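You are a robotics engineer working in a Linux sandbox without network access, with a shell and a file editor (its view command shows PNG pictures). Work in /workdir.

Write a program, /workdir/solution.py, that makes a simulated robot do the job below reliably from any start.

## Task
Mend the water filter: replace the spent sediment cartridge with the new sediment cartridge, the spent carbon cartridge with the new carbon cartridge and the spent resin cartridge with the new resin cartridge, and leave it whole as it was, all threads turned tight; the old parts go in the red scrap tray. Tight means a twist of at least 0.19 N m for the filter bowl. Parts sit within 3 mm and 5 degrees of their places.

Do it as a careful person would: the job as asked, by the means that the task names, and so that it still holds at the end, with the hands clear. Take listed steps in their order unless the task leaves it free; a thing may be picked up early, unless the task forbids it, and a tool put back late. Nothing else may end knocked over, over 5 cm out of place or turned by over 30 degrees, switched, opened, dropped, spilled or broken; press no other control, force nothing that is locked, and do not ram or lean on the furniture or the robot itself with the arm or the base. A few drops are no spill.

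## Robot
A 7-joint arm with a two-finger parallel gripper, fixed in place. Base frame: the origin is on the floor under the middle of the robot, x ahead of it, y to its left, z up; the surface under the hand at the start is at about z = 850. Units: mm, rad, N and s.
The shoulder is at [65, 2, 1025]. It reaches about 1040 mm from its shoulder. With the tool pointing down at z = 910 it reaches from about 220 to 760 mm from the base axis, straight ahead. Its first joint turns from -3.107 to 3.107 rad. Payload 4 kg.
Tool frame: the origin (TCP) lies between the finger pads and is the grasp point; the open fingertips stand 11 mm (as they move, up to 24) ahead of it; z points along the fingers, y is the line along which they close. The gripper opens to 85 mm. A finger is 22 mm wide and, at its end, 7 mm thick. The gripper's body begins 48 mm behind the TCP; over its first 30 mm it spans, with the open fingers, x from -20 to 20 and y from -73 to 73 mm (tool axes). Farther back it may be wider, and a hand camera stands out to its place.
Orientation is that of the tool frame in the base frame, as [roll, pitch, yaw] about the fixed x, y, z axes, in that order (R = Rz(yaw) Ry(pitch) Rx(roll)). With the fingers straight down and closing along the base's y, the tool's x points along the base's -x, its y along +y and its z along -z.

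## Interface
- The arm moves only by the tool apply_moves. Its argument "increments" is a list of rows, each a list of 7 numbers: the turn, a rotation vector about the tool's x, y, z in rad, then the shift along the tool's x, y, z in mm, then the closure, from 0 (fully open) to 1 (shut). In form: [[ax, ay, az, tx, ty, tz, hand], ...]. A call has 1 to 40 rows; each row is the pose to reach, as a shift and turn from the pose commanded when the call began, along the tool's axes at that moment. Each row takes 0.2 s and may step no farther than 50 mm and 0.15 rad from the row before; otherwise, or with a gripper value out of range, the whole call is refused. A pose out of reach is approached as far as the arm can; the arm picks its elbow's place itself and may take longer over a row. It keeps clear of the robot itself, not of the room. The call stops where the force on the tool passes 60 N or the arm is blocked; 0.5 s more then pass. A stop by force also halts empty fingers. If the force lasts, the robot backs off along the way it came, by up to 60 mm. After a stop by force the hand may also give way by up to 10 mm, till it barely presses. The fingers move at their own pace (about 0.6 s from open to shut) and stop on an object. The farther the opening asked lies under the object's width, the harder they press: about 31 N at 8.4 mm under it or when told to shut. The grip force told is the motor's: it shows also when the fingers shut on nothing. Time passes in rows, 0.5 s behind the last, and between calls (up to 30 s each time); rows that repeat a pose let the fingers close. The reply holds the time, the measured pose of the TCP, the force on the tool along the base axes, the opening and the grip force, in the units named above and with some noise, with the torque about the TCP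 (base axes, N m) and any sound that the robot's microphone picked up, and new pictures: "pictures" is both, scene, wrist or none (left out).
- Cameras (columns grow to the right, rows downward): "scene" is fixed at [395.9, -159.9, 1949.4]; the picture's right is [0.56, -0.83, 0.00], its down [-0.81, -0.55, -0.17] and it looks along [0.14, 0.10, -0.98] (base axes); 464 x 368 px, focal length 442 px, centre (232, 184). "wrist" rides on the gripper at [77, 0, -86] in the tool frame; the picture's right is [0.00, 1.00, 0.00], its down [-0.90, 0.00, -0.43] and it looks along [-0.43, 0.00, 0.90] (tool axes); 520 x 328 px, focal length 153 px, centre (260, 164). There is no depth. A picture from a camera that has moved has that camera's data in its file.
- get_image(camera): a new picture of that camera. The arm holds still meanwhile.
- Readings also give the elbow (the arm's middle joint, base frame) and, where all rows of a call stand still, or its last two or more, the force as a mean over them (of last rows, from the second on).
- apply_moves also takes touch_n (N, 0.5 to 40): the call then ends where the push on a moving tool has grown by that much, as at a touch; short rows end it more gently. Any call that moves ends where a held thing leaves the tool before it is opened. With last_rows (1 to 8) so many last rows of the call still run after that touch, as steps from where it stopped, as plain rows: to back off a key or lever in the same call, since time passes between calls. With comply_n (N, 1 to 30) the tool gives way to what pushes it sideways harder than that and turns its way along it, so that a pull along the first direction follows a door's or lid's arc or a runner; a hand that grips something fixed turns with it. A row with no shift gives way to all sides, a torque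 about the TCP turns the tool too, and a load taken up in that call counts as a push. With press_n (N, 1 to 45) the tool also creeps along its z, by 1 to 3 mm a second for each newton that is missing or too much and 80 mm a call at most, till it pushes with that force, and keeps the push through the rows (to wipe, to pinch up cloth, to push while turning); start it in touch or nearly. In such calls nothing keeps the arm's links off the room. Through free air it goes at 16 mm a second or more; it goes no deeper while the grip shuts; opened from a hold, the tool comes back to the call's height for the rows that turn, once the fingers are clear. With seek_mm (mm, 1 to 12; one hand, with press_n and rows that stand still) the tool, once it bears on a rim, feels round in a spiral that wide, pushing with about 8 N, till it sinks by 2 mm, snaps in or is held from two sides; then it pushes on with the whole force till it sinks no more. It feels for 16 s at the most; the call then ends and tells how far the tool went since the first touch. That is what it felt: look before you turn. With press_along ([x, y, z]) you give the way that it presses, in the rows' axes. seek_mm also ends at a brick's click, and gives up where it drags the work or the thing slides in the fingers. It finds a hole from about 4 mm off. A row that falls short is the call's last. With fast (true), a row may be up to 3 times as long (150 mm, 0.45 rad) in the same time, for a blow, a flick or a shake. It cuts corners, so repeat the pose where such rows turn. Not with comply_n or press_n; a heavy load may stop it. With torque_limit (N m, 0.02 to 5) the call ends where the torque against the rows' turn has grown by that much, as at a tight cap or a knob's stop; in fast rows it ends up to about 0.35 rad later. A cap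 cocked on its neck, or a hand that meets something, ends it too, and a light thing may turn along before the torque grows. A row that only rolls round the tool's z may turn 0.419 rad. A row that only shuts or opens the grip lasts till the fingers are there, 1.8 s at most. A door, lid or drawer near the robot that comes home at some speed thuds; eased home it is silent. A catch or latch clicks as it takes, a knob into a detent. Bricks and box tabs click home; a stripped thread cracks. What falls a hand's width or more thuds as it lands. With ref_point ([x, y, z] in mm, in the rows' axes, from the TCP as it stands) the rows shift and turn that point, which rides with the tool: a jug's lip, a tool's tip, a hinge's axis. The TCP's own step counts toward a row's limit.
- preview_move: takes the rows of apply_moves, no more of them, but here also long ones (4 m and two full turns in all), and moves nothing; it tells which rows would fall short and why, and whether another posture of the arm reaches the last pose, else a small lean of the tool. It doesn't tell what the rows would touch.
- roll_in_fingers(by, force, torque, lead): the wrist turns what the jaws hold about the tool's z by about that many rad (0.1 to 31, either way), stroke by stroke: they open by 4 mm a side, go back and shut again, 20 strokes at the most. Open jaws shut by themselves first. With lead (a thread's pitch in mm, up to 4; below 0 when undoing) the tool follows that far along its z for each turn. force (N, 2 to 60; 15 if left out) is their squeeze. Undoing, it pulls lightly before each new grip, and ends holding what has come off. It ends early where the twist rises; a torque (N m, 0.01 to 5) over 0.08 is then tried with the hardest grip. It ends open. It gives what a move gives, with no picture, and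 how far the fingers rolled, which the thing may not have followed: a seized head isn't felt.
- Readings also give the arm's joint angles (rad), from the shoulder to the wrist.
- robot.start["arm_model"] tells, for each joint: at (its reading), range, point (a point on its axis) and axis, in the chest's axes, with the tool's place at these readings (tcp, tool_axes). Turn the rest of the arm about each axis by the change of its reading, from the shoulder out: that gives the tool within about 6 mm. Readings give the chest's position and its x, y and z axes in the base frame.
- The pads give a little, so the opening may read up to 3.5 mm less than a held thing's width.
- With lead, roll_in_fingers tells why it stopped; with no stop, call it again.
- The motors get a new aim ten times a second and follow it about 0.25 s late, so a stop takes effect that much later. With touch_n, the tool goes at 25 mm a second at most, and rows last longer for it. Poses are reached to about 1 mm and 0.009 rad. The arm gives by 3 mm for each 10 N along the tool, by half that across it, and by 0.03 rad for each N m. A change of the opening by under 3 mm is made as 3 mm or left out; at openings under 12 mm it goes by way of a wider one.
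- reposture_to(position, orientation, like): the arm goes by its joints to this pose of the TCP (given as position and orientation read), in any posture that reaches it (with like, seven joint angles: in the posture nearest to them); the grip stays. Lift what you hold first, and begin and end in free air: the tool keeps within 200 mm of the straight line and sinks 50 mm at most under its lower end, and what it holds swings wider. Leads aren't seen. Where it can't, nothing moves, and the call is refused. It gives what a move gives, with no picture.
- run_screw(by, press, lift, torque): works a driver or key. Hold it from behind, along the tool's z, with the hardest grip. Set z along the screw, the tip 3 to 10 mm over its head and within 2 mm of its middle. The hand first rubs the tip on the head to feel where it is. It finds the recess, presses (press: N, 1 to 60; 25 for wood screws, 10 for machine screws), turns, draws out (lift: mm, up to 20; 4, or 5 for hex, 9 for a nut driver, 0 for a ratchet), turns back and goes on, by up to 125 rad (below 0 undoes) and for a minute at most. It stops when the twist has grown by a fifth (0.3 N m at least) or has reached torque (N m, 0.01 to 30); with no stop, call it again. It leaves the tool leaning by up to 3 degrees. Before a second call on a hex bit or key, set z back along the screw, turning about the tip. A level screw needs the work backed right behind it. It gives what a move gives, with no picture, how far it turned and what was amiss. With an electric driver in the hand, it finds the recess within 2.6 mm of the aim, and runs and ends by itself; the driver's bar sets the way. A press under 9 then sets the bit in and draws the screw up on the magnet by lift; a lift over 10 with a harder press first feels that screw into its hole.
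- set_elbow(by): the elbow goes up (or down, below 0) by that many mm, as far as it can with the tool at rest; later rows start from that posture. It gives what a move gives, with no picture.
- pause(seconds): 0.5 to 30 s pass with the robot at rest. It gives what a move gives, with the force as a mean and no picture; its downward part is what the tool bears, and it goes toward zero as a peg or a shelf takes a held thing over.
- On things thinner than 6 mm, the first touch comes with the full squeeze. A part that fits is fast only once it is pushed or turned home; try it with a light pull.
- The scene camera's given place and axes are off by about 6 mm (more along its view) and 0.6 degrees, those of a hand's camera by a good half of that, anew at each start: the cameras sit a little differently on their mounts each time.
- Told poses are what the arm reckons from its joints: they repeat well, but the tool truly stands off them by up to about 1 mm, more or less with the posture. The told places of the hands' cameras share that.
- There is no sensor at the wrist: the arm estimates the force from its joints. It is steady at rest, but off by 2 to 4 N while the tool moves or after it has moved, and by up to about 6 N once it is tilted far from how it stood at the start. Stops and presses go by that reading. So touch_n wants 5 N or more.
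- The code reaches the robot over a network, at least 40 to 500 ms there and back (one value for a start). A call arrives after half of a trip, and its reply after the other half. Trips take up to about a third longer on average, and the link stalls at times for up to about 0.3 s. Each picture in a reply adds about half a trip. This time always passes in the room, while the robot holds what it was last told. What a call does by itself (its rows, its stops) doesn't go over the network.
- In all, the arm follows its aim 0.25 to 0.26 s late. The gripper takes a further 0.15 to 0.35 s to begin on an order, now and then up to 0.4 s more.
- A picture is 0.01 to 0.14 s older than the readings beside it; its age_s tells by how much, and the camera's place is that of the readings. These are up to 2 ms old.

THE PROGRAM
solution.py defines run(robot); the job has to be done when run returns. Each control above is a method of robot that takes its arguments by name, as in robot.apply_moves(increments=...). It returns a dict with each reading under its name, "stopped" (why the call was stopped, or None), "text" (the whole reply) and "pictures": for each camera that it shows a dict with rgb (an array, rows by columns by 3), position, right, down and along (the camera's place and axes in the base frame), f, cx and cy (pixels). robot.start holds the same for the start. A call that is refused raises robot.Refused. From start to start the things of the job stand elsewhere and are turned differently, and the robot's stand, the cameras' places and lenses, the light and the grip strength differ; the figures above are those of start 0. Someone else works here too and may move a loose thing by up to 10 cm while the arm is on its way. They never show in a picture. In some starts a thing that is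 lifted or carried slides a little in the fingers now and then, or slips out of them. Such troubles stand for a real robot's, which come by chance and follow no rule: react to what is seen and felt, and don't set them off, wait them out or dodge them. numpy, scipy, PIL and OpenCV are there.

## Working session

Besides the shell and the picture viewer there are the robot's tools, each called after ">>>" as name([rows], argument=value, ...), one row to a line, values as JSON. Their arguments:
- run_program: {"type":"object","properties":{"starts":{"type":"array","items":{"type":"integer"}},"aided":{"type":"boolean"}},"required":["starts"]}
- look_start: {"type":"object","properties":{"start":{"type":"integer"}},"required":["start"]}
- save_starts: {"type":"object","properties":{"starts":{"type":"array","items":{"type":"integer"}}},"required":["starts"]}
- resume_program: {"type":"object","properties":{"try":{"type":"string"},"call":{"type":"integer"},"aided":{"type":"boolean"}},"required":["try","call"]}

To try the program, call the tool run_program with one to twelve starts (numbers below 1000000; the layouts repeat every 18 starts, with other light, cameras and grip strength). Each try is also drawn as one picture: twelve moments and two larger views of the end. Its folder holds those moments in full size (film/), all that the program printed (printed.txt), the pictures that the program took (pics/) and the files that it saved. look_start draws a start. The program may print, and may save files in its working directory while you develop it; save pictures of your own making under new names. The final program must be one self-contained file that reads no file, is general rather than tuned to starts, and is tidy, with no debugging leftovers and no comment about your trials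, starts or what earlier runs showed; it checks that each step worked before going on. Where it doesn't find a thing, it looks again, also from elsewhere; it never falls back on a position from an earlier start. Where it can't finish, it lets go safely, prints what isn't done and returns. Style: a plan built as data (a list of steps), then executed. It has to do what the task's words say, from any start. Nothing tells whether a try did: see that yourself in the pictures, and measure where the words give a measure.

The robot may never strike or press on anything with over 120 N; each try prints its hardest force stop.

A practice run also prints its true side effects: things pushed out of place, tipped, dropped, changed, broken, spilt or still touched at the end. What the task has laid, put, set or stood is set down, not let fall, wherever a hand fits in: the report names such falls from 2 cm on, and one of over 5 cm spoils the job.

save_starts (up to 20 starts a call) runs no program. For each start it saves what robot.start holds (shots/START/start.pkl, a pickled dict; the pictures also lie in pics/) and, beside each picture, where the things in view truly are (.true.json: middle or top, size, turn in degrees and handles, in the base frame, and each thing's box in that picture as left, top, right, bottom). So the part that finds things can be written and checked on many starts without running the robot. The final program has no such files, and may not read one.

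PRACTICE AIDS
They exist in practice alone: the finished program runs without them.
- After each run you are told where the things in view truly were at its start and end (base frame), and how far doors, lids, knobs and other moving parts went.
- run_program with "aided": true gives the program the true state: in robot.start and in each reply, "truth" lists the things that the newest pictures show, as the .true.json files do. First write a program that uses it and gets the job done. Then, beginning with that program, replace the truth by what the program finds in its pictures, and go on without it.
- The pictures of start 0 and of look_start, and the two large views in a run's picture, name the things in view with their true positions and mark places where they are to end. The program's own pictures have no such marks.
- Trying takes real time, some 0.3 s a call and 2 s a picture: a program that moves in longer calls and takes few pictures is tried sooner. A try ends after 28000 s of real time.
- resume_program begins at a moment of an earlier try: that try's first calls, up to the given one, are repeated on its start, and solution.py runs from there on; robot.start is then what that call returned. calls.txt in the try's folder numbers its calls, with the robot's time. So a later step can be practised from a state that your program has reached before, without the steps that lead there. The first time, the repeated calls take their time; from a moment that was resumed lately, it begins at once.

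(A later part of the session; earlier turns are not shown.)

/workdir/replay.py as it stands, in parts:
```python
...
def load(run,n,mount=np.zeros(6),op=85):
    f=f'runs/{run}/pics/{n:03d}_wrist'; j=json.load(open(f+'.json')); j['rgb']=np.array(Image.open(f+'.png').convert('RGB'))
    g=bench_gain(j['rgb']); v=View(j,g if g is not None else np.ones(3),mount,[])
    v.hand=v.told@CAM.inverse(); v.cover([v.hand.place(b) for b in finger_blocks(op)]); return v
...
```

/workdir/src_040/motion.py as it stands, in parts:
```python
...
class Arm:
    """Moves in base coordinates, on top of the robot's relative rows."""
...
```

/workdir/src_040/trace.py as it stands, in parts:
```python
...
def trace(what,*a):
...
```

```bash
cd /workdir && for r in runs/020_start30 runs/017_start7; do echo == $r; awk '/unscrew the sediment/{f=1} /put the spent sediment/{f=0} f' $r/log.txt | cut -c1-170 | head -75; done
```

```text
== runs/020_start30
  91.6 step ===== unscrew the sediment bowl and stand it aside @42
  94.8 arm #43 [459.4 -31.1 1180.9] z[0.24 -0.02 -0.97] o85.3 F[0 1 -1] M0.04 q[-0.43 0.04 -0.36 1.42 0.02 1.44 -0.01]  
  94.8 view #44 wrist pic 21
  94.8 view #45 scene pic 22
  98.4 arm #46 [658.0 -48.0 1079.8] z[-0.00 0.00 -1.00] o85.3 F[-0 -1 0] M0.04 q[-0.17 0.79 -0.30 0.59 0.21 1.78 -0.08]  
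  98.4 view #47 wrist pic 23
  98.4 filter 0.86 203 [682.3 -49.5 886.0] h49.5 chg [-0.1 0.0 -0.0] ['[0.3 0.5]']
 102.8 arm #48 [731.1 12.8 1082.1] z[0.16 0.00 -0.99] o68.4 F[-2 2 -1] M0.04 q[0.00 0.87 -0.07 0.41 0.06 1.71 -1.51]  
 102.8 view #49 wrist pic 24
 102.8 measure sediment bowl 0.93 75 [735.3 13.1 885.7] h49.5  ERR[-0.7 0.1 -1.0] tilt0
 106.3 arm #50 [733.3 13.4 1029.2] z[0.08 0.00 -1.00] o68.4 F[1 2 2] M0.19 q[0.01 0.95 -0.07 0.41 0.06 1.70 -1.51]  
 106.3 view #51 wrist pic 25
 106.3 measure sediment bowl 0.96 78 [735.3 12.7 885.8] h49.5  ERR[-0.7 -0.3 -0.9] tilt0
 108.0 arm #52 [734.1 12.4 1027.1] z[0.08 0.00 -1.00] o68.4 F[0 1 0] M0.15 q[0.00 0.95 -0.07 0.41 0.06 1.70 -1.51]  
 110.9 arm #53 [735.1 13.5 977.1] z[0.00 0.00 -1.00] o68.4 F[1 0 0] M0.22 q[0.01 1.05 -0.06 0.35 0.05 1.74 -1.51]  
 110.9 view #54 wrist pic 26
 110.9 measure sediment bowl 0.95 77 [735.5 12.3 885.9] h49.5  ERR[-0.5 -0.7 -0.8] tilt0
 112.5 arm #55 [735.2 12.5 978.2] z[0.00 0.00 -1.00] o68.4 F[0 1 0] M0.13 q[0.01 1.05 -0.06 0.35 0.05 1.74 -1.51]  
 114.5 arm #56 [735.7 12.6 978.4] z[0.00 0.00 -1.00] o49.3 F[1 1 0] M0.10 q[0.01 1.05 -0.06 0.35 0.05 1.74 -1.51]  
 117.1 arm #57 [735.3 12.7 978.9] z[0.00 0.00 -1.00] o49.3 F[-1 1 2] M0.10 q[-0.01 1.06 -0.15 0.34 0.13 1.75 -0.52]  
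 119.4 arm #58 [735.4 12.6 979.4] z[-0.00 0.00 -1.00] o49.3 F[-3 -1 -6] M0.10 q[-0.02 1.07 -0.23 0.31 0.20 1.77 0.46]  
 121.7 arm #59 [735.6 12.7 980.0] z[-0.00 0.00 -1.00] o49.3 F[-4 -1 -7] M0.00 q[-0.02 1.08 -0.30 0.29 0.27 1.78 1.46]  
 124.3 arm #60 [735.6 12.7 980.1] z[-0.00 0.00 -1.00] o68.4 F[0 -1 -1] M-0.05 q[-0.02 1.08 -0.30 0.30 0.27 1.78 1.46]  
 128.1 arm #61 [735.2 12.6 981.5] z[0.00 0.00 -1.00] o68.4 F[0 0 -0] M0.13 q[-0.00 1.06 -0.12 0.32 0.10 1.76 -0.40]  
 130.9 arm #62 [736.2 12.1 980.0] z[0.01 0.00 -1.00] o68.4 F[-0 -0 -2] M0.03 q[0.02 1.05 0.00 0.34 -0.00 1.74 -1.49]  
 133.0 arm #63 [735.5 12.1 980.0] z[0.00 0.00 -1.00] o49.6 F[-5 0 -1] M-0.01 q[0.02 1.05 0.00 0.34 -0.00 1.75 -1.49]  
 135.3 arm #64 [735.8 12.3 980.5] z[0.00 0.00 -1.00] o49.6 F[-3 0 -6] M0.02 q[0.00 1.06 -0.09 0.32 0.07 1.76 -0.52]  
 137.5 arm #65 [735.4 12.8 981.0] z[0.00 0.01 -1.00] o49.6 F[0 1 -5] M0.07 q[-0.01 1.06 -0.18 0.34 0.15 1.75 0.48]  
 139.8 arm #66 [735.4 13.2 981.5] z[0.00 0.00 -1.00] o49.6 F[1 3 -4] M0.00 q[-0.02 1.07 -0.26 0.31 0.23 1.77 1.46]  
 142.0 arm #67 [735.4 13.2 981.6] z[-0.00 0.01 -1.00] o67.9 F[-1 1 -1] M-0.04 q[-0.02 1.07 -0.26 0.30 0.23 1.77 1.47]  
 145.8 arm #68 [736.1 12.3 983.0] z[0.01 -0.00 -1.00] o67.9 F[0 -0 -0] M-0.04 q[0.01 1.05 -0.07 0.33 0.06 1.75 -0.39]  
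 148.6 arm #69 [735.7 12.7 981.5] z[0.00 -0.00 -1.00] o67.9 F[-1 1 0] M-0.03 q[0.02 1.06 0.05 0.33 -0.04 1.76 -1.49]  
 150.4 arm #70 [735.3 12.5 981.5] z[0.00 -0.00 -1.00] o49.9 F[-2 1 -0] M-0.11 q[0.02 1.06 0.05 0.33 -0.04 1.76 -1.49]  
 152.7 arm #71 [735.6 12.6 982.0] z[-0.00 0.00 -1.00] o49.9 F[-3 -0 -6] M0.03 q[0.01 1.06 -0.04 0.31 0.03 1.77 -0.50]  
 154.9 arm #72 [735.5 12.8 982.4] z[-0.00 0.00 -1.00] o49.9 F[-2 1 -6] M-0.06 q[-0.00 1.06 -0.13 0.31 0.11 1.77 0.48]  
 157.2 arm #73 [735.3 12.9 982.9] z[-0.00 0.01 -1.00] o49.9 F[-0 4 -6] M-0.10 q[-0.02 1.07 -0.21 0.30 0.18 1.77 1.46]  
 159.4 arm #74 [735.3 12.6 983.0] z[-0.00 0.01 -1.00] o68.4 F[-0 2 -0] M-0.13 q[-0.01 1.07 -0.21 0.30 0.18 1.77 1.46]  
 163.4 arm #75 [735.8 12.2 984.8] z[0.00 -0.00 -1.00] o68.4 F[-0 0 1] M-0.16 q[0.01 1.06 -0.02 0.30 0.02 1.77 -0.50]  
 166.0 arm #76 [735.9 12.9 983.2] z[0.01 -0.00 -1.00] o68.4 F[-1 1 -0] M-0.01 q[0.03 1.05 0.08 0.34 -0.07 1.75 -1.49]  
 167.8 arm #77 [735.4 12.8 983.1] z[0.01 -0.00 -1.00] o49.6 F[-2 1 -1] M0.15 q[0.03 1.05 0.08 0.34 -0.07 1.75 -1.49]  
 170.1 arm #78 [735.5 12.7 983.6] z[0.00 0.00 -1.00] o49.6 F[-4 0 -6] M-0.12 q[0.01 1.06 -0.01 0.32 0.00 1.77 -0.50]  
 172.4 arm #79 [735.3 12.6 984.0] z[0.00 0.01 -1.00] o49.6 F[0 -0 -4] M0.06 q[0.00 1.06 -0.10 0.31 0.08 1.77 0.48]  
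 174.6 arm #80 [735.4 12.6 984.5] z[-0.01 0.01 -1.00] o49.6 F[-0 2 -4] M-0.06 q[-0.01 1.08 -0.18 0.27 0.16 1.80 1.48]  
 176.8 arm #81 [735.5 12.4 984.8] z[-0.01 0.01 -1.00] o67.6 F[-1 1 1] M-0.05 q[-0.01 1.09 -0.18 0.26 0.16 1.80 1.48]  
 180.6 arm #82 [736.0 12.7 986.0] z[0.01 -0.00 -1.00] o67.6 F[-1 1 0] M0.00 q[0.02 1.04 0.01 0.34 -0.01 1.75 -0.38]  
 183.4 arm #83 [735.6 12.9 984.6] z[0.00 -0.00 -1.00] o67.6 F[2 1 0] M-0.11 q[0.03 1.06 0.11 0.31 -0.10 1.77 -1.48]  
 185.3 arm #84 [735.1 12.8 984.7] z[0.00 0.00 -1.00] o48.7 F[4 1 1] M-0.10 q[0.03 1.06 0.11 0.31 -0.10 1.77 -1.48]  
 187.7 arm #85 [734.8 13.3 985.3] z[0.00 0.00 -1.00] o48.7 F[-4 2 -4] M-0.08 q[0.02 1.06 0.03 0.31 -0.02 1.77 -0.49]  
 190.0 arm #86 [734.8 13.1 985.8] z[0.00 0.01 -1.00] o48.7 F[-3 1 -3] M0.02 q[0.01 1.06 -0.06 0.31 0.05 1.77 0.49]  
 192.2 arm #87 [735.2 12.7 986.1] z[-0.00 0.01 -1.00] o48.7 F[1 1 -6] M-0.09 q[-0.00 1.08 -0.15 0.27 0.13 1.80 1.48]  
 194.5 arm #88 [735.2 12.7 986.3] z[-0.00 0.01 -1.00] o68.4 F[1 -0 -1] M-0.09 q[-0.00 1.08 -0.15 0.27 0.13 1.80 1.48]  
 198.3 arm #89 [736.1 12.4 987.8] z[0.01 -0.00 -1.00] o68.4 F[-0 1 0] M-0.03 q[0.02 1.06 0.02 0.30 -0.02 1.78 -0.37]  
 201.1 arm #90 [735.7 12.7 985.2] z[0.01 0.00 -1.00] o68.4 F[1 2 -0] M-0.01 q[0.04 1.05 0.13 0.33 -0.12 1.76 -1.48]  
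 203.1 arm #91 [734.9 12.6 985.2] z[0.01 0.01 -1.00] o49.6 F[2 1 1] M0.02 q[0.04 1.05 0.13 0.33 -0.12 1.76 -1.48]  
 205.4 arm #92 [735.2 13.0 985.8] z[0.00 0.00 -1.00] o49.9 F[2 2 -3] M-0.50 q[0.02 1.06 0.04 0.31 -0.04 1.77 -0.51]  
 207.6 arm #93 [735.2 12.9 1007.1] z[0.00 0.01 -1.00] o49.9 F[0 0 -1] M-0.09 q[0.01 1.13 -0.03 0.09 0.02 1.93 0.50]  
 207.6 view #94 wrist pic 27
 207.6 hold sediment bowl 0.68 55 chg [-0.1 0.1 0.9] hold [-0.6 -0.2 91.6] ax[0.007 0.000 -1.000]  ERR[0.0 0.2 -0.2] tilt0
 209.4 arm #95 [729.5 12.7 1023.1] z[0.06 0.00 -1.00] o49.9 F[0 1 -0] M0.00 q[0.01 0.95 -0.03 0.42 0.02 1.71 0.49]  
 211.4 arm #96 [722.9 12.0 1080.7] z[0.13 0.01 -0.99] o49.9 F[-1 -1 -1] M0.04 q[0.01 0.87 -0.04 0.40 0.02 1.74 0.49]  
 214.6 arm #97 [622.9 -184.5 1105.9] z[0.08 -0.04 -1.00] o56.0 F[-0 1 -1] M-0.04 q[-0.28 0.65 0.07 0.74 -0.02 1.66 0.24]  
 216.4 arm #98 [622.9 -184.4 1105.9] z[0.08 -0.04 -1.00] o56.0 F[-0 1 -1] M-0.04 q[-0.28 0.65 0.07 0.74 -0.02 1.66 0.24]  
 216.4 mishap TEST DROP ('bowl', False)
 216.4 step ===== unscrew the sediment bowl and stand it aside @98
 217.6 arm #99 [622.9 -184.5 1105.9] z[0.08 -0.04 -1.00] o56.0 F[-0 1 -1] M-0.03 q[-0.28 0.65 0.07 0.74 -0.02 1.66 0.24]  
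 220.4 arm #100 [657.8 -47.1 1080.4] z[-0.00 -0.00 -1.00] o85.3 F[-1 1 0] M-0.11 q[-0.07 0.77 0.05 0.61 -0.04 1.77 0.01]  
 220.4 view #101 wrist pic 28
 220.4 filter 0.83 129 [682.2 -49.1 886.0] h49.8 chg [-0.1 0.4 0.0] ['[0.2 -0.1]']
 220.4 measure spent sediment cartridge 0.93 99 [734.9 13.1 886.1] h49.8  ERR[-0.1 -0.9 0.1] tilt0
 223.5 arm #102 [440.5 -125.0 1180.0] z[0.23 -0.07 -0.97] o85.3 F[-1 2 -1] M-0.14 q[-0.22 0.03 0.11 1.43 -0.01 1.44 0.01]  
 223.5 view MOVED red scrap tray [675 -316 865] [1 -6 0] 0
 223.5 view #103 wrist pic 29
 223.5 view #104 scene pic 30
 223.5 sightings sediment bowl | 0.39/0.50 [711 -35 896][-0.6 -0.7 0.4] | 0.35/0.40 [735 -99 908] | 0.33/0.38 [733 -87 946] TRUE [([784.0, -137.0, 876.0], 92)]
 234.7 arm #105 [685.7 -33.2 1079.9] z[0.00 -0.00 -1.00] o85.3 F[0 0 -0] M0.00 q[-0.04 0.89 0.05 0.36 -0.04 1.89 0.01]  
== runs/017_start7
  60.9 step ===== unscrew the sediment bowl and stand it aside @42
  63.2 arm #43 [443.9 -111.8 1179.6] z[0.24 -0.07 -0.97] o85.2 F[1 0 -0] M0.02 q[-0.62 0.04 -0.35 1.43 0.02 1.43 -0.01]  
  63.2 view #44 wrist pic 21
  63.2 view #45 scene pic 22
  65.9 arm #46 [589.5 -154.7 1079.8] z[0.00 -0.00 -1.00] o85.2 F[1 -2 -0] M0.00 q[-0.44 0.62 -0.35 0.91 0.20 1.63 -0.12]  
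  65.9 view #47 wrist pic 23
  65.9 filter 0.92 217 [612.7 -161.4 886.0] h90.2 chg [-0.1 -0.1 -0.0] ['[-0.3 0.6]']
  69.9 arm #48 [612.1 -79.4 1084.6] z[-0.00 0.00 -1.00] o68.4 F[-0 -1 -2] M0.09 q[-0.17 0.62 -0.05 0.86 0.03 1.66 -1.51]  
  69.9 view #49 wrist pic 24
  69.9 measure sediment bowl 0.93 75 [612.5 -78.9 885.7] h90.2  ERR[-0.5 1.1 -1.0] tilt0
  73.0 arm #50 [611.9 -79.1 1027.7] z[-0.00 0.00 -1.00] o68.4 F[0 -1 0] M0.22 q[-0.18 0.62 -0.08 1.04 0.04 1.48 -1.53]  
  73.0 view #51 wrist pic 25
  73.0 measure sediment bowl 0.97 78 [612.4 -79.3 886.0] h90.2  ERR[-0.6 0.7 -0.7] tilt0
  74.1 arm #52 [612.7 -79.0 1028.7] z[-0.00 0.00 -1.00] o68.4 F[2 -1 -1] M0.13 q[-0.18 0.63 -0.08 1.04 0.05 1.48 -1.52]  
  76.9 arm #53 [612.4 -79.0 977.5] z[-0.00 -0.01 -1.00] o68.4 F[0 1 -2] M0.14 q[-0.18 0.65 -0.07 1.16 0.05 1.34 -1.54]  
  76.9 view #54 wrist pic 26
  76.9 measure sediment bowl 0.91 73 [612.4 -79.5 886.2] h90.2  ERR[-0.6 0.5 -0.5] tilt0
  78.0 arm #55 [612.2 -79.2 978.2] z[0.01 -0.00 -1.00] o68.4 F[0 -1 -2] M0.09 q[-0.18 0.64 -0.07 1.17 0.04 1.32 -1.53]  
  79.8 arm #56 [612.4 -79.3 978.3] z[0.01 -0.00 -1.00] o49.6 F[0 -1 -2] M0.11 q[-0.18 0.64 -0.07 1.17 0.04 1.32 -1.53]  
  82.2 arm #57 [612.3 -79.4 979.2] z[0.01 0.01 -1.00] o49.6 F[-0 -0 2] M0.03 q[-0.31 0.66 -0.31 1.16 0.19 1.34 -0.62]  
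  84.2 arm #58 [612.4 -79.5 979.7] z[0.00 0.01 -1.00] o49.6 F[0 0 -4] M0.03 q[-0.41 0.70 -0.52 1.15 0.33 1.37 0.28]  
  86.3 arm #59 [612.8 -79.7 980.1] z[-0.01 0.01 -1.00] o49.6 F[2 0 -1] M-0.01 q[-0.48 0.75 -0.73 1.13 0.47 1.42 1.19]  
  87.4 arm #60 [612.7 -79.7 980.1] z[0.00 -0.00 -1.00] o68.0 F[1 1 -1] M-0.02 q[-0.49 0.75 -0.73 1.14 0.48 1.41 1.18]  
  91.0 arm #61 [612.2 -79.9 980.6] z[0.01 0.00 -1.00] o68.0 F[2 1 -2] M-0.03 q[-0.29 0.66 -0.28 1.16 0.17 1.34 -0.49]  
  93.6 arm #62 [612.2 -79.2 979.4] z[0.01 -0.00 -1.00] o68.0 F[2 0 -1] M0.03 q[-0.16 0.64 -0.03 1.18 0.02 1.32 -1.51]  
  95.2 arm #63 [612.4 -79.3 979.4] z[0.01 -0.00 -1.00] o50.0 F[2 0 -1] M0.01 q[-0.16 0.64 -0.03 1.17 0.02 1.32 -1.51]  
  97.3 arm #64 [612.2 -79.4 979.9] z[0.01 0.00 -1.00] o50.0 F[0 -0 -5] M0.10 q[-0.27 0.65 -0.25 1.16 0.15 1.33 -0.60]  
  99.5 arm #65 [612.3 -79.7 980.3] z[0.00 0.01 -1.00] o50.0 F[-0 -2 -5] M-0.09 q[-0.38 0.69 -0.46 1.15 0.29 1.36 0.31]  
 101.5 arm #66 [612.6 -79.8 980.8] z[-0.00 0.00 -1.00] o50.0 F[0 -2 -6] M-0.01 q[-0.46 0.74 -0.67 1.13 0.43 1.41 1.21]  
 103.5 arm #67 [612.7 -79.6 981.1] z[-0.00 0.00 -1.00] o68.0 F[2 -0 -1] M0.03 q[-0.46 0.74 -0.67 1.13 0.43 1.41 1.21]  
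 107.1 arm #68 [612.7 -79.0 982.2] z[0.02 -0.00 -1.00] o68.0 F[1 -1 -2] M0.14 q[-0.27 0.64 -0.23 1.17 0.14 1.33 -0.47]  
 109.6 arm #69 [612.2 -78.6 981.9] z[0.01 -0.00 -1.00] o68.0 F[1 -1 -2] M0.00 q[-0.12 0.63 0.05 1.17 -0.03 1.33 -1.49]  
 111.3 arm #70 [612.7 -79.4 981.5] z[0.01 -0.00 -1.00] o48.8 F[4 -2 -1] M0.04 q[-0.12 0.63 0.05 1.17 -0.03 1.33 -1.48]  
 113.3 arm #71 [612.8 -79.5 982.0] z[0.01 0.00 -1.00] o48.8 F[6 0 -3] M0.13 q[-0.23 0.64 -0.17 1.16 0.10 1.33 -0.58]  
 115.3 arm #72 [612.6 -79.5 982.5] z[0.01 0.01 -1.00] o48.8 F[3 -2 -6] M-0.05 q[-0.34 0.67 -0.39 1.15 0.23 1.36 0.34]  
 117.4 arm #73 [612.3 -79.5 983.1] z[-0.00 0.01 -1.00] o48.8 F[4 -1 -4] M0.12 q[-0.44 0.72 -0.60 1.13 0.38 1.40 1.24]  
 119.0 arm #74 [611.8 -79.0 983.1] z[-0.01 0.01 -1.00] o68.0 F[0 -0 -1] M0.10 q[-0.43 0.72 -0.60 1.13 0.38 1.40 1.24]  
 122.8 arm #75 [612.3 -78.9 984.2] z[0.02 -0.01 -1.00] o68.0 F[0 -1 0] M0.10 q[-0.20 0.63 -0.11 1.18 0.07 1.32 -0.55]  
 125.1 arm #76 [612.3 -79.8 983.6] z[0.01 -0.00 -1.00] o68.0 F[2 0 -2] M0.05 q[-0.09 0.63 0.11 1.17 -0.06 1.34 -1.46]  
 126.8 arm #77 [612.5 -79.8 983.9] z[0.01 -0.00 -1.00] o49.6 F[2 0 -2] M0.06 q[-0.09 0.63 0.11 1.17 -0.06 1.34 -1.46]  
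 128.8 arm #78 [612.9 -79.7 984.3] z[0.01 0.01 -1.00] o49.6 F[-0 -0 -4] M0.02 q[-0.21 0.64 -0.12 1.15 0.07 1.34 -0.55]  
 130.8 arm #79 [612.9 -79.4 984.8] z[0.00 0.01 -1.00] o49.6 F[3 2 -6] M-0.06 q[-0.32 0.67 -0.34 1.14 0.20 1.36 0.36]  
 132.9 arm #80 [612.8 -79.0 985.4] z[-0.00 0.00 -1.00] o49.2 F[4 2 -5] M0.01 q[-0.41 0.70 -0.55 1.13 0.35 1.40 1.27]  
 135.1 arm #81 [612.9 -79.0 985.4] z[-0.00 0.00 -1.00] o68.4 F[2 0 -1] M0.04 q[-0.41 0.71 -0.55 1.13 0.35 1.40 1.27]  
 138.6 arm #82 [612.4 -79.5 986.1] z[0.01 -0.00 -1.00] o68.4 F[1 -1 0] M0.10 q[-0.19 0.63 -0.09 1.16 0.06 1.34 -0.42]  
 141.2 arm #83 [612.0 -80.4 983.6] z[0.01 -0.01 -1.00] o68.4 F[3 -2 -0] M0.13 q[-0.07 0.63 0.14 1.18 -0.08 1.33 -1.45]  
 142.2 arm #84 [612.7 -79.4 984.7] z[0.00 -0.00 -1.00] o68.4 F[1 -2 0] M0.17 q[-0.07 0.64 0.14 1.16 -0.08 1.35 -1.44]  
 143.8 arm #85 [612.6 -79.4 984.7] z[0.00 -0.00 -1.00] o50.0 F[1 -1 0] M0.17 q[-0.07 0.64 0.14 1.16 -0.08 1.35 -1.44]  
 145.9 arm #86 [612.5 -79.4 985.1] z[0.01 0.00 -1.00] o50.0 F[1 1 -4] M0.04 q[-0.19 0.64 -0.08 1.15 0.05 1.34 -0.53]  
 147.9 arm #87 [612.7 -79.4 985.6] z[0.00 0.01 -1.00] o50.0 F[2 -0 -6] M0.12 q[-0.30 0.66 -0.30 1.14 0.18 1.36 0.38]  
 150.0 arm #88 [612.8 -79.4 986.1] z[-0.00 0.01 -1.00] o50.0 F[2 -4 -4] M0.08 q[-0.40 0.70 -0.52 1.12 0.33 1.40 1.28]  
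 152.1 arm #89 [612.7 -79.3 986.4] z[-0.00 0.01 -1.00] o68.0 F[2 -2 -1] M0.11 q[-0.40 0.70 -0.52 1.12 0.33 1.40 1.28]  
 155.6 arm #90 [612.1 -78.8 988.0] z[0.02 -0.00 -1.00] o68.0 F[1 1 -2] M0.07 q[-0.18 0.62 -0.07 1.17 0.04 1.33 -0.40]  
 158.2 arm #91 [612.8 -79.3 984.8] z[0.01 -0.00 -1.00] o68.0 F[1 0 1] M0.09 q[-0.04 0.63 0.21 1.17 -0.12 1.34 -1.42]  
 160.1 arm #92 [612.5 -79.3 984.8] z[0.01 -0.00 -1.00] o49.6 F[1 0 1] M0.05 q[-0.04 0.63 0.21 1.17 -0.12 1.34 -1.42]  
 162.1 arm #93 [612.9 -79.7 986.6] z[0.01 -0.00 -1.00] o49.6 F[1 -0 -3] M-0.05 q[-0.15 0.63 -0.02 1.15 0.01 1.35 -0.51]  
 164.1 arm #94 [612.5 -79.6 993.3] z[0.01 0.00 -1.00] o49.6 F[0 -0 -1] M0.01 q[-0.27 0.65 -0.24 1.13 0.14 1.37 0.40]  
 164.1 view #95 wrist pic 27
 164.1 hold sediment bowl 0.78 62 chg [-0.2 0.6 -0.2] hold [-0.7 -0.6 92.3] ax[0.007 0.000 -1.000]  ERR[-0.8 0.9 -0.7] tilt1
 165.4 arm #96 [612.3 -79.2 1009.7] z[0.01 0.00 -1.00] o49.6 F[0 -1 -2] M-0.01 q[-0.27 0.64 -0.24 1.10 0.14 1.42 0.40]  
 167.6 arm #97 [612.2 -79.1 1082.5] z[0.01 0.00 -1.00] o49.6 F[2 -0 -2] M-0.11 q[-0.25 0.63 -0.23 0.88 0.14 1.64 0.42]  
 170.5 arm #98 [462.0 -186.8 1107.8] z[0.01 -0.01 -1.00] o49.6 F[-0 -0 -2] M0.03 q[-0.47 0.30 -0.05 1.29 0.02 1.53 -0.01]  
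 170.5 view #99 wrist pic 28
 170.5 hold sediment bowl 0.86 69 chg [-0.1 -0.3 0.5] hold [-0.7 -0.3 91.8] ax[0.007 -0.000 -1.000]  ERR[0.2 0.4 -0.7] tilt1
 170.5 place sediment bowl [462.1 -186.2 850.0] h-24.8 OnBench
 171.6 arm #100 [462.1 -186.8 1107.4] z[0.01 -0.00 -1.00] o49.6 F[-0 -0 -2] M0.03 q[-0.47 0.31 -0.05 1.29 0.02 1.53 -0.01]  
 173.6 arm #101 [461.0 -186.3 963.7] z[0.00 -0.00 -1.00] o49.6 F[0 1 1] M0.03 q[-0.47 0.39 -0.04 1.65 0.02 1.10 -0.02]  
 173.6 view #102 wrist pic 29
 173.6 hold sediment bowl 0.88 70 chg [-0.1 -0.2 0.3] hold [-0.7 -0.1 91.6] ax[0.007 0.000 -1.000]  ERR[-0.1 0.8 -0.6] tilt1
 174.7 arm #103 [462.5 -185.7 963.6] z[0.00 -0.00 -1.00] o49.6 F[0 -0 1] M0.07 q[-0.47 0.39 -0.04 1.64 0.02 1.10 -0.01]  
 177.7 arm #104 [462.2 -186.4 941.8] z[0.00 -0.00 -1.00] o49.6 F[0 0 1] M0.13 q[-0.47 0.42 -0.04 1.68 0.02 1.04 -0.01] stopped in row 12: the force on the tool changed by
 177.7 view #105 wrist pic 30
 177.7 hold sediment bowl 0.84 67 chg [0.0 0.0 -0.2] hold [-0.7 -0.1 91.8] ax[0.007 0.000 -1.000]  ERR[0.1 0.8 -0.7] tilt1
 177.7 lower sediment bowl [-0.1 0.1 0.0] True
 177.7 view #106 wrist pic 31
```

```bash
cd /workdir && cat src/short.py src/first.py; ls shots/12 shots/12/pics; python3 -c "
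import json
for t in json.load(open('shots/12/pics/000_scene.true.json')): print(t)" 2>&1 | cut -c1-300 | head -20; cat src/parts.py | sed -n 1,60p
```

```text
_bp=build_plan
def build_plan(): return _bp()[:5]
_plan=build_plan
def build_plan(): return _plan()[:6]
shots/12:
pics
start.pkl

shots/12/pics:
000_scene.json
000_scene.png
000_scene.true.json
000_wrist.json
000_wrist.png
000_wrist.true.json
time_s
things
# ----------------------------------------------------------------------------
# The parts of the job
# ----------------------------------------------------------------------------

KINDS = ("sediment", "carbon", "resin")
CAP_COLOURS = {"sediment": "blue", "carbon": "green", "resin": "orange"}
NEW_COLOURS = {"sediment": "white", "carbon": "black", "resin": "yellow"}

PITCH = 82.0            # from one station of the filter to the next
SEAT = BENCH + 36       # height of the base's top, on which cartridges and bowls sit
THREAD_RUN = 7.4        # how much higher a bowl sits before it is screwed down
THREAD_LEAD = 3.0
TIGHT = 0.5             # N m
STROKE = 3.0            # how far the hand turns a bowl with one grip

BOWL = Round(Section(101, 112.6, 7.5, "navy"), Section(9, 101, 25), Section(0, 9, 27, "navy", 0.7))
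FALLEN_BOWL = Round(Section(101, 112.6, 7.5, "navy", 0.3), Section(16, 101, 24, "grey"), Section(0, 16, 28, "navy"))
BAR = Block(208, 34, 16, "orange", (-PITCH, 0, PITCH), 8.5)
BAR_SEAT = SEAT + 101
TRAY = Block(208, 128, 30, "red")
TRAY_FLOOR = BENCH + 4
TRAY_WALLS = ([(Block(208, 6, 30, "red"), Pose(np.array([0, y, 0]))) for y in (-62, 62)]
              + [(Block(6, 128, 30, "red"), Pose(np.array([x, 0, 0]))) for x in (-102, 102)])
FILTER_BASE = [Block(272, 96, SEAT - BENCH, "white"), Block(300, 24, SEAT - BENCH, "white")]


def cartridge(cap, body):
    return Round(Section(84, 92, 18.5, cap), Section(8, 84, 18, body, 0.8, sharp=False), Section(0, 8, 18.5, cap, 0.5))


def upright(p, heading=0.0):
    return Pose(np.asarray(p, float), turn(heading * UP))


def lying(shape, spot, heading):
    """A round part on its side over a spot, with its foot toward `heading`."""
    R = turn(heading * UP) @ turn([0, -np.pi / 2, 0])
    return Pose(spot + shape.radius * UP - shape.height / 2 * R[:, 2], R)


def spun(pose, y):
    """A round part's pose, spun about its own axis so that its y axis comes nearest to `y`."""
    x = unit(np.cross(y, pose.axis))
    return Pose(pose.p, np.column_stack([x, np.cross(pose.axis, x), pose.axis]))


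def squared(pose, hand, y):
    """A gripped part's pose, turned about the grip so that its y axis lies along `y`, as the pads force it."""
    height = (hand.p - pose.p) @ pose.axis
    x = unit(np.cross(y, pose.axis))
    R = np.column_stack([x, y, np.cross(x, y)])
    return Pose(pose.place(height * UP) - height * R[:, 2], R)


def stands(pose):
    return pose.axis[2] > 0.95


def level(pose):
    return pose.axis[2] > 0.995
```

```bash
cd /workdir && python3 -c "
import json
for t in json.load(open('shots/12/pics/000_scene.true.json'))['things']: print(t)" | cut -c1-260 | head -8
cat > src/watch.py <<'E'
_twist=Arm.twist
def _base(robot):
    for cam in ('wrist','scene'):
        r=robot.get_image(camera=cam); _N[0]+=1
        b=[t for t in r.get('truth',[]) if t['name']=='water filter base']
        if b: return {k:b[0][k] for k in b[0] if k in('centre','turn','tilt','turn_deg')}
def _tw(self,angle,pull=0.0):
    s=_twist(self,angle,pull)
    trace('BASE',_base(self.robot))
    return s
Arm.twist=_tw
E
python3 build.py first watch
```

```text
{'name': 'water filter base', 'centre': [682.0, -50.0, 876.0], 'size': [268.0, 92.0, 52.0], 'yaw': -130.0, 'tilt': 0, 'foot_top_z': [850.0, 902.0], 'box': [229, 174, 322, 227]}
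{'name': 'new sediment cartridge', 'centre': [593.0, 203.0, 896.0], 'size': [38.0, 38.0, 92.0], 'yaw': -36.0, 'tilt': 0, 'foot_top_z': [850.0, 942.0], 'box': [278, 91, 294, 116]}
{'name': 'new carbon cartridge', 'centre': [587.0, 323.0, 896.0], 'size': [38.0, 38.0, 92.0], 'yaw': 63.0, 'tilt': 0, 'foot_top_z': [850.0, 942.0], 'box': [293, 56, 309, 82]}
{'name': 'new resin cartridge', 'centre': [765.0, 188.0, 896.0], 'size': [38.0, 38.0, 92.0], 'yaw': 22.0, 'tilt': 0, 'foot_top_z': [850.0, 942.0], 'box': [329, 120, 348, 144]}
{'name': 'steady bar', 'centre': [682.0, -50.0, 995.0], 'size': [208.0, 34.0, 16.0], 'yaw': -130.0, 'tilt': 0, 'foot_top_z': [987.0, 1003.0], 'box': [240, 161, 319, 204]}
{'name': 'filter bowl', 'centre': [736.0, 13.0, 943.0], 'size': [56.0, 56.0, 113.0], 'yaw': -130.0, 'tilt': 0, 'foot_top_z': [886.0, 999.0], 'box': [294, 163, 316, 191]}
{'name': 'filter bowl', 'centre': [682.0, -50.0, 943.0], 'size': [56.0, 56.0, 113.0], 'yaw': -130.0, 'tilt': 0, 'foot_top_z': [886.0, 999.0], 'box': [267, 175, 288, 203]}
{'name': 'filter bowl', 'centre': [629.0, -112.0, 943.0], 'size': [56.0, 56.0, 113.0], 'yaw': -130.0, 'tilt': 0, 'foot_top_z': [886.0, 999.0], 'box': [239, 187, 260, 214]}
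2074 lines
```

```bash
cd /workdir && sed -i "s/'turn','tilt','turn_deg'/'yaw','tilt'/" src/watch.py && python3 build.py first watch
```

```text
2074 lines
```

>>> run_program(starts=[318,264,336,12], aided=true)

```text
start 318: the program ran to its end; ended at 226 s after 167 calls; force stops 0; side effects: none; picture: runs/041_start318/film.png
truly, at the start (base frame, mm): water filter base middle [682.0, -50.0, 876.0], turned -130.0 degrees; new sediment cartridge middle [593.0, 203.0, 896.0], turned -36.0 degrees; new carbon cartridge middle [587.0, 323.0, 896.0], turned 63.0 degrees; new resin cartridge middle [765.0, 188.0, 896.0], turned 22.0 degrees; steady bar middle [682.0, -50.0, 995.0], turned -130.0 degrees; filter bowl middle [736.0, 13.0, 943.0], turned -130.0 degrees; filter bowl middle [682.0, -50.0, 943.0], turned -130.0 degrees; filter bowl middle [629.0, -112.0, 943.0], turned -130.0 degrees; spent sediment cartridge middle [736.0, 13.0, 932.0], turned -130.0 degrees; spent carbon cartridge middle [682.0, -50.0, 932.0], turned -130.0 degrees; spent resin cartridge middle [629.0, -112.0, 932.0], turned -130.0 degrees; red scrap tray top [675.0, -316.0, 854.0], turned -99.0 degrees; empty shampoo bottle middle [485.0, -140.0, 907.0], turned -93.0 degrees; toilet roll middle [385.0, 40.0, 900.0], turned -77.0 degrees
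truly, at the end (base frame, mm): water filter base middle [683.0, -49.0, 876.0], turned -130.0 degrees; new sediment cartridge middle [593.0, 203.0, 896.0], turned -36.0 degrees; new carbon cartridge middle [587.0, 323.0, 896.0], turned 63.0 degrees; new resin cartridge middle [765.0, 188.0, 896.0], turned 22.0 degrees; steady bar middle [487.0, 204.0, 858.0], turned -96.0 degrees; filter bowl middle [588.0, 71.0, 906.0], turned 126.0 degrees; filter bowl middle [683.0, -49.0, 943.0], turned -130.0 degrees; filter bowl middle [630.0, -111.0, 943.0], turned -130.0 degrees; spent sediment cartridge middle [737.0, 13.0, 932.0], turned -131.0 degrees; spent carbon cartridge middle [683.0, -49.0, 932.0], turned -130.0 degrees; spent resin cartridge middle [630.0, -111.0, 932.0], turned -130.0 degrees; red scrap tray top [675.0, -316.0, 854.0], turned -99.0 degrees; toilet roll middle [385.0, 40.0, 900.0], turned -77.0 degrees; empty shampoo bottle middle [485.0, -140.0, 907.0], turned -93.0 degrees; new cartridge tray middle [670.0, 290.0, 854.0], turned -90.0 degrees; nail lamp start button middle [867.0, -51.0, 958.0], slid to -0.0 (shut 0.0, open 3.0)
truly, parts that move: nail lamp start button slides from 0 (shut) to 3 (open) mm: -0 at the start, -0 to -0 on the way, -0 at the end; uv sanitizer lid turns from 0 (shut) to 105 (open) degrees: -0 at the start, -0 to -0 on the way, -0 at the end; saturday lid of the weekly pill box turns from 0 (shut) to 120 (open) degrees: -0 at the start, -0 to -0 on the way, -0 at the end; friday lid of the weekly pill box turns from 0 (shut) to 120 (open) degrees: -0 at the start, -0 to -0 on the way, -0 at the end
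The filter is mended.

start 264: the program ran to its end; ended at 289 s after 184 calls; force stops 0; side effects: none; picture: runs/041_start264/film.png
truly, at the start (base frame, mm): water filter base middle [682.0, -50.0, 876.0], turned -130.0 degrees; new sediment cartridge middle [593.0, 203.0, 896.0], turned -36.0 degrees; new carbon cartridge middle [587.0, 323.0, 896.0], turned 63.0 degrees; new resin cartridge middle [765.0, 188.0, 896.0], turned 22.0 degrees; steady bar middle [682.0, -50.0, 995.0], turned -130.0 degrees; filter bowl middle [736.0, 13.0, 943.0], turned -130.0 degrees; filter bowl middle [682.0, -50.0, 943.0], turned -130.0 degrees; filter bowl middle [629.0, -112.0, 943.0], turned -130.0 degrees; spent sediment cartridge middle [736.0, 13.0, 932.0], turned -130.0 degrees; spent carbon cartridge middle [682.0, -50.0, 932.0], turned -130.0 degrees; spent resin cartridge middle [629.0, -112.0, 932.0], turned -130.0 degrees; red scrap tray top [675.0, -316.0, 854.0], turned -99.0 degrees; toilet roll middle [385.0, 40.0, 900.0], turned -77.0 degrees; empty shampoo bottle middle [485.0, -140.0, 907.0], turned -93.0 degrees; guest soap middle [385.0, 240.0, 862.0], turned -88.0 degrees
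truly, at the end (base frame, mm): water filter base middle [725.0, -73.0, 876.0], turned -98.0 degrees; new sediment cartridge middle [593.0, 203.0, 896.0], turned -36.0 degrees; new carbon cartridge middle [587.0, 323.0, 896.0], turned 63.0 degrees; new resin cartridge middle [765.0, 188.0, 896.0], turned 22.0 degrees; steady bar middle [492.0, -306.0, 858.0], turned -130.0 degrees; filter bowl middle [571.0, 53.0, 906.0], turned 163.0 degrees; filter bowl middle [725.0, -73.0, 943.0], turned -98.0 degrees; filter bowl middle [714.0, -154.0, 943.0], turned -98.0 degrees; spent sediment cartridge middle [737.0, 8.0, 932.0], turned -99.0 degrees; spent carbon cartridge middle [726.0, -73.0, 932.0], turned -98.0 degrees; spent resin cartridge middle [714.0, -154.0, 932.0], turned -98.0 degrees; red scrap tray top [675.0, -316.0, 854.0], turned -99.0 degrees; toilet roll middle [385.0, 40.0, 900.0], turned -77.0 degrees; empty shampoo bottle middle [485.0, -140.0, 907.0], turned -93.0 degrees; guest soap middle [385.0, 240.0, 862.0], turned -88.0 degrees; new cartridge tray middle [670.0, 290.0, 854.0], turned -90.0 degrees
truly, parts that move: nail lamp start button slides from 0 (shut) to 3 (open) mm: -0 at the start, -0 to -0 on the way, -0 at the end
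The filter is mended.

start 336: the program ran to its end; ended at 287 s after 167 calls; force stops 0; side effects: none; picture: runs/041_start336/film.png
truly, at the start (base frame, mm): water filter base middle [682.0, -50.0, 876.0], turned -130.0 degrees; new sediment cartridge middle [593.0, 203.0, 896.0], turned -36.0 degrees; new carbon cartridge middle [587.0, 323.0, 896.0], turned 63.0 degrees; new resin cartridge middle [765.0, 188.0, 896.0], turned 22.0 degrees; steady bar middle [682.0, -50.0, 995.0], turned -130.0 degrees; filter bowl middle [736.0, 13.0, 943.0], turned -130.0 degrees; filter bowl middle [682.0, -50.0, 943.0], turned -130.0 degrees; filter bowl middle [629.0, -112.0, 943.0], turned -130.0 degrees; spent sediment cartridge middle [736.0, 13.0, 932.0], turned -130.0 degrees; spent carbon cartridge middle [682.0, -50.0, 932.0], turned -130.0 degrees; spent resin cartridge middle [629.0, -112.0, 932.0], turned -130.0 degrees; red scrap tray top [675.0, -316.0, 854.0], turned -99.0 degrees; toilet roll middle [385.0, 40.0, 900.0], turned -77.0 degrees; guest soap middle [385.0, 240.0, 862.0], turned -88.0 degrees; empty shampoo bottle middle [485.0, -140.0, 907.0], turned -93.0 degrees; amber shade middle [445.0, 360.0, 857.0], turned -89.0 degrees
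truly, at the end (base frame, mm): water filter base middle [683.0, -49.0, 876.0], turned -130.0 degrees; new sediment cartridge middle [593.0, 203.0, 896.0], turned -36.0 degrees; new carbon cartridge middle [587.0, 323.0, 896.0], turned 63.0 degrees; new resin cartridge middle [765.0, 188.0, 896.0], turned 22.0 degrees; steady bar middle [492.0, -306.0, 858.0], turned -130.0 degrees; filter bowl middle [563.0, 48.0, 906.0], turned 100.0 degrees; filter bowl middle [683.0, -49.0, 943.0], turned -130.0 degrees; filter bowl middle [630.0, -111.0, 943.0], turned -130.0 degrees; spent sediment cartridge middle [737.0, 14.0, 932.0], turned -131.0 degrees; spent carbon cartridge middle [683.0, -49.0, 932.0], turned -130.0 degrees; spent resin cartridge middle [630.0, -111.0, 932.0], turned -130.0 degrees; red scrap tray top [675.0, -316.0, 854.0], turned -99.0 degrees; toilet roll middle [385.0, 40.0, 900.0], turned -77.0 degrees; empty shampoo bottle middle [485.0, -140.0, 907.0], turned -93.0 degrees; guest soap middle [385.0, 240.0, 862.0], turned -88.0 degrees; new cartridge tray middle [670.0, 290.0, 854.0], turned -90.0 degrees
truly, parts that move: nail lamp start button slides from 0 (shut) to 3 (open) mm: -0 at the start, -0 to -0 on the way, -0 at the end
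The filter is mended.

start 12: the program ran to its end; ended at 244 s after 167 calls; force stops 0; side effects: none; picture: runs/041_start12/film.png
truly, at the start (base frame, mm): water filter base middle [682.0, -50.0, 876.0], turned -130.0 degrees; new sediment cartridge middle [593.0, 203.0, 896.0], turned -36.0 degrees; new carbon cartridge middle [587.0, 323.0, 896.0], turned 63.0 degrees; new resin cartridge middle [765.0, 188.0, 896.0], turned 22.0 degrees; steady bar middle [682.0, -50.0, 995.0], turned -130.0 degrees; filter bowl middle [736.0, 13.0, 943.0], turned -130.0 degrees; filter bowl middle [682.0, -50.0, 943.0], turned -130.0 degrees; filter bowl middle [629.0, -112.0, 943.0], turned -130.0 degrees; spent sediment cartridge middle [736.0, 13.0, 932.0], turned -130.0 degrees; spent carbon cartridge middle [682.0, -50.0, 932.0], turned -130.0 degrees; spent resin cartridge middle [629.0, -112.0, 932.0], turned -130.0 degrees; red scrap tray top [675.0, -316.0, 854.0], turned -99.0 degrees; empty shampoo bottle middle [485.0, -140.0, 907.0], turned -93.0 degrees; toilet roll middle [385.0, 40.0, 900.0], turned -77.0 degrees; red scrap tray middle [675.0, -316.0, 865.0], turned -99.0 degrees
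truly, at the end (base frame, mm): water filter base middle [683.0, -49.0, 876.0], turned -130.0 degrees; new sediment cartridge middle [593.0, 203.0, 896.0], turned -36.0 degrees; new carbon cartridge middle [587.0, 323.0, 896.0], turned 63.0 degrees; new resin cartridge middle [765.0, 188.0, 896.0], turned 22.0 degrees; steady bar middle [493.0, -307.0, 858.0], turned -130.0 degrees; filter bowl middle [570.0, 55.0, 906.0], turned 100.0 degrees; filter bowl middle [683.0, -49.0, 943.0], turned -130.0 degrees; filter bowl middle [630.0, -111.0, 943.0], turned -130.0 degrees; spent sediment cartridge middle [737.0, 14.0, 932.0], turned -131.0 degrees; spent carbon cartridge middle [683.0, -49.0, 932.0], turned -130.0 degrees; spent resin cartridge middle [630.0, -111.0, 932.0], turned -130.0 degrees; red scrap tray top [675.0, -316.0, 854.0], turned -99.0 degrees; toilet roll middle [385.0, 40.0, 900.0], turned -77.0 degrees; empty shampoo bottle middle [485.0, -140.0, 907.0], turned -93.0 degrees; new cartridge tray middle [670.0, 290.0, 854.0], turned -90.0 degrees; guest soap middle [385.0, 240.0, 862.0], turned -88.0 degrees
truly, parts that move: nail lamp start button slides from 0 (shut) to 3 (open) mm: -0 at the start, -0 to -0 on the way, -0 at the end; uv sanitizer start button slides from 0 (shut) to 3 (open) mm: -0 at the start, -0 to -0 on the way, -0 at the end
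The filter is mended.
```

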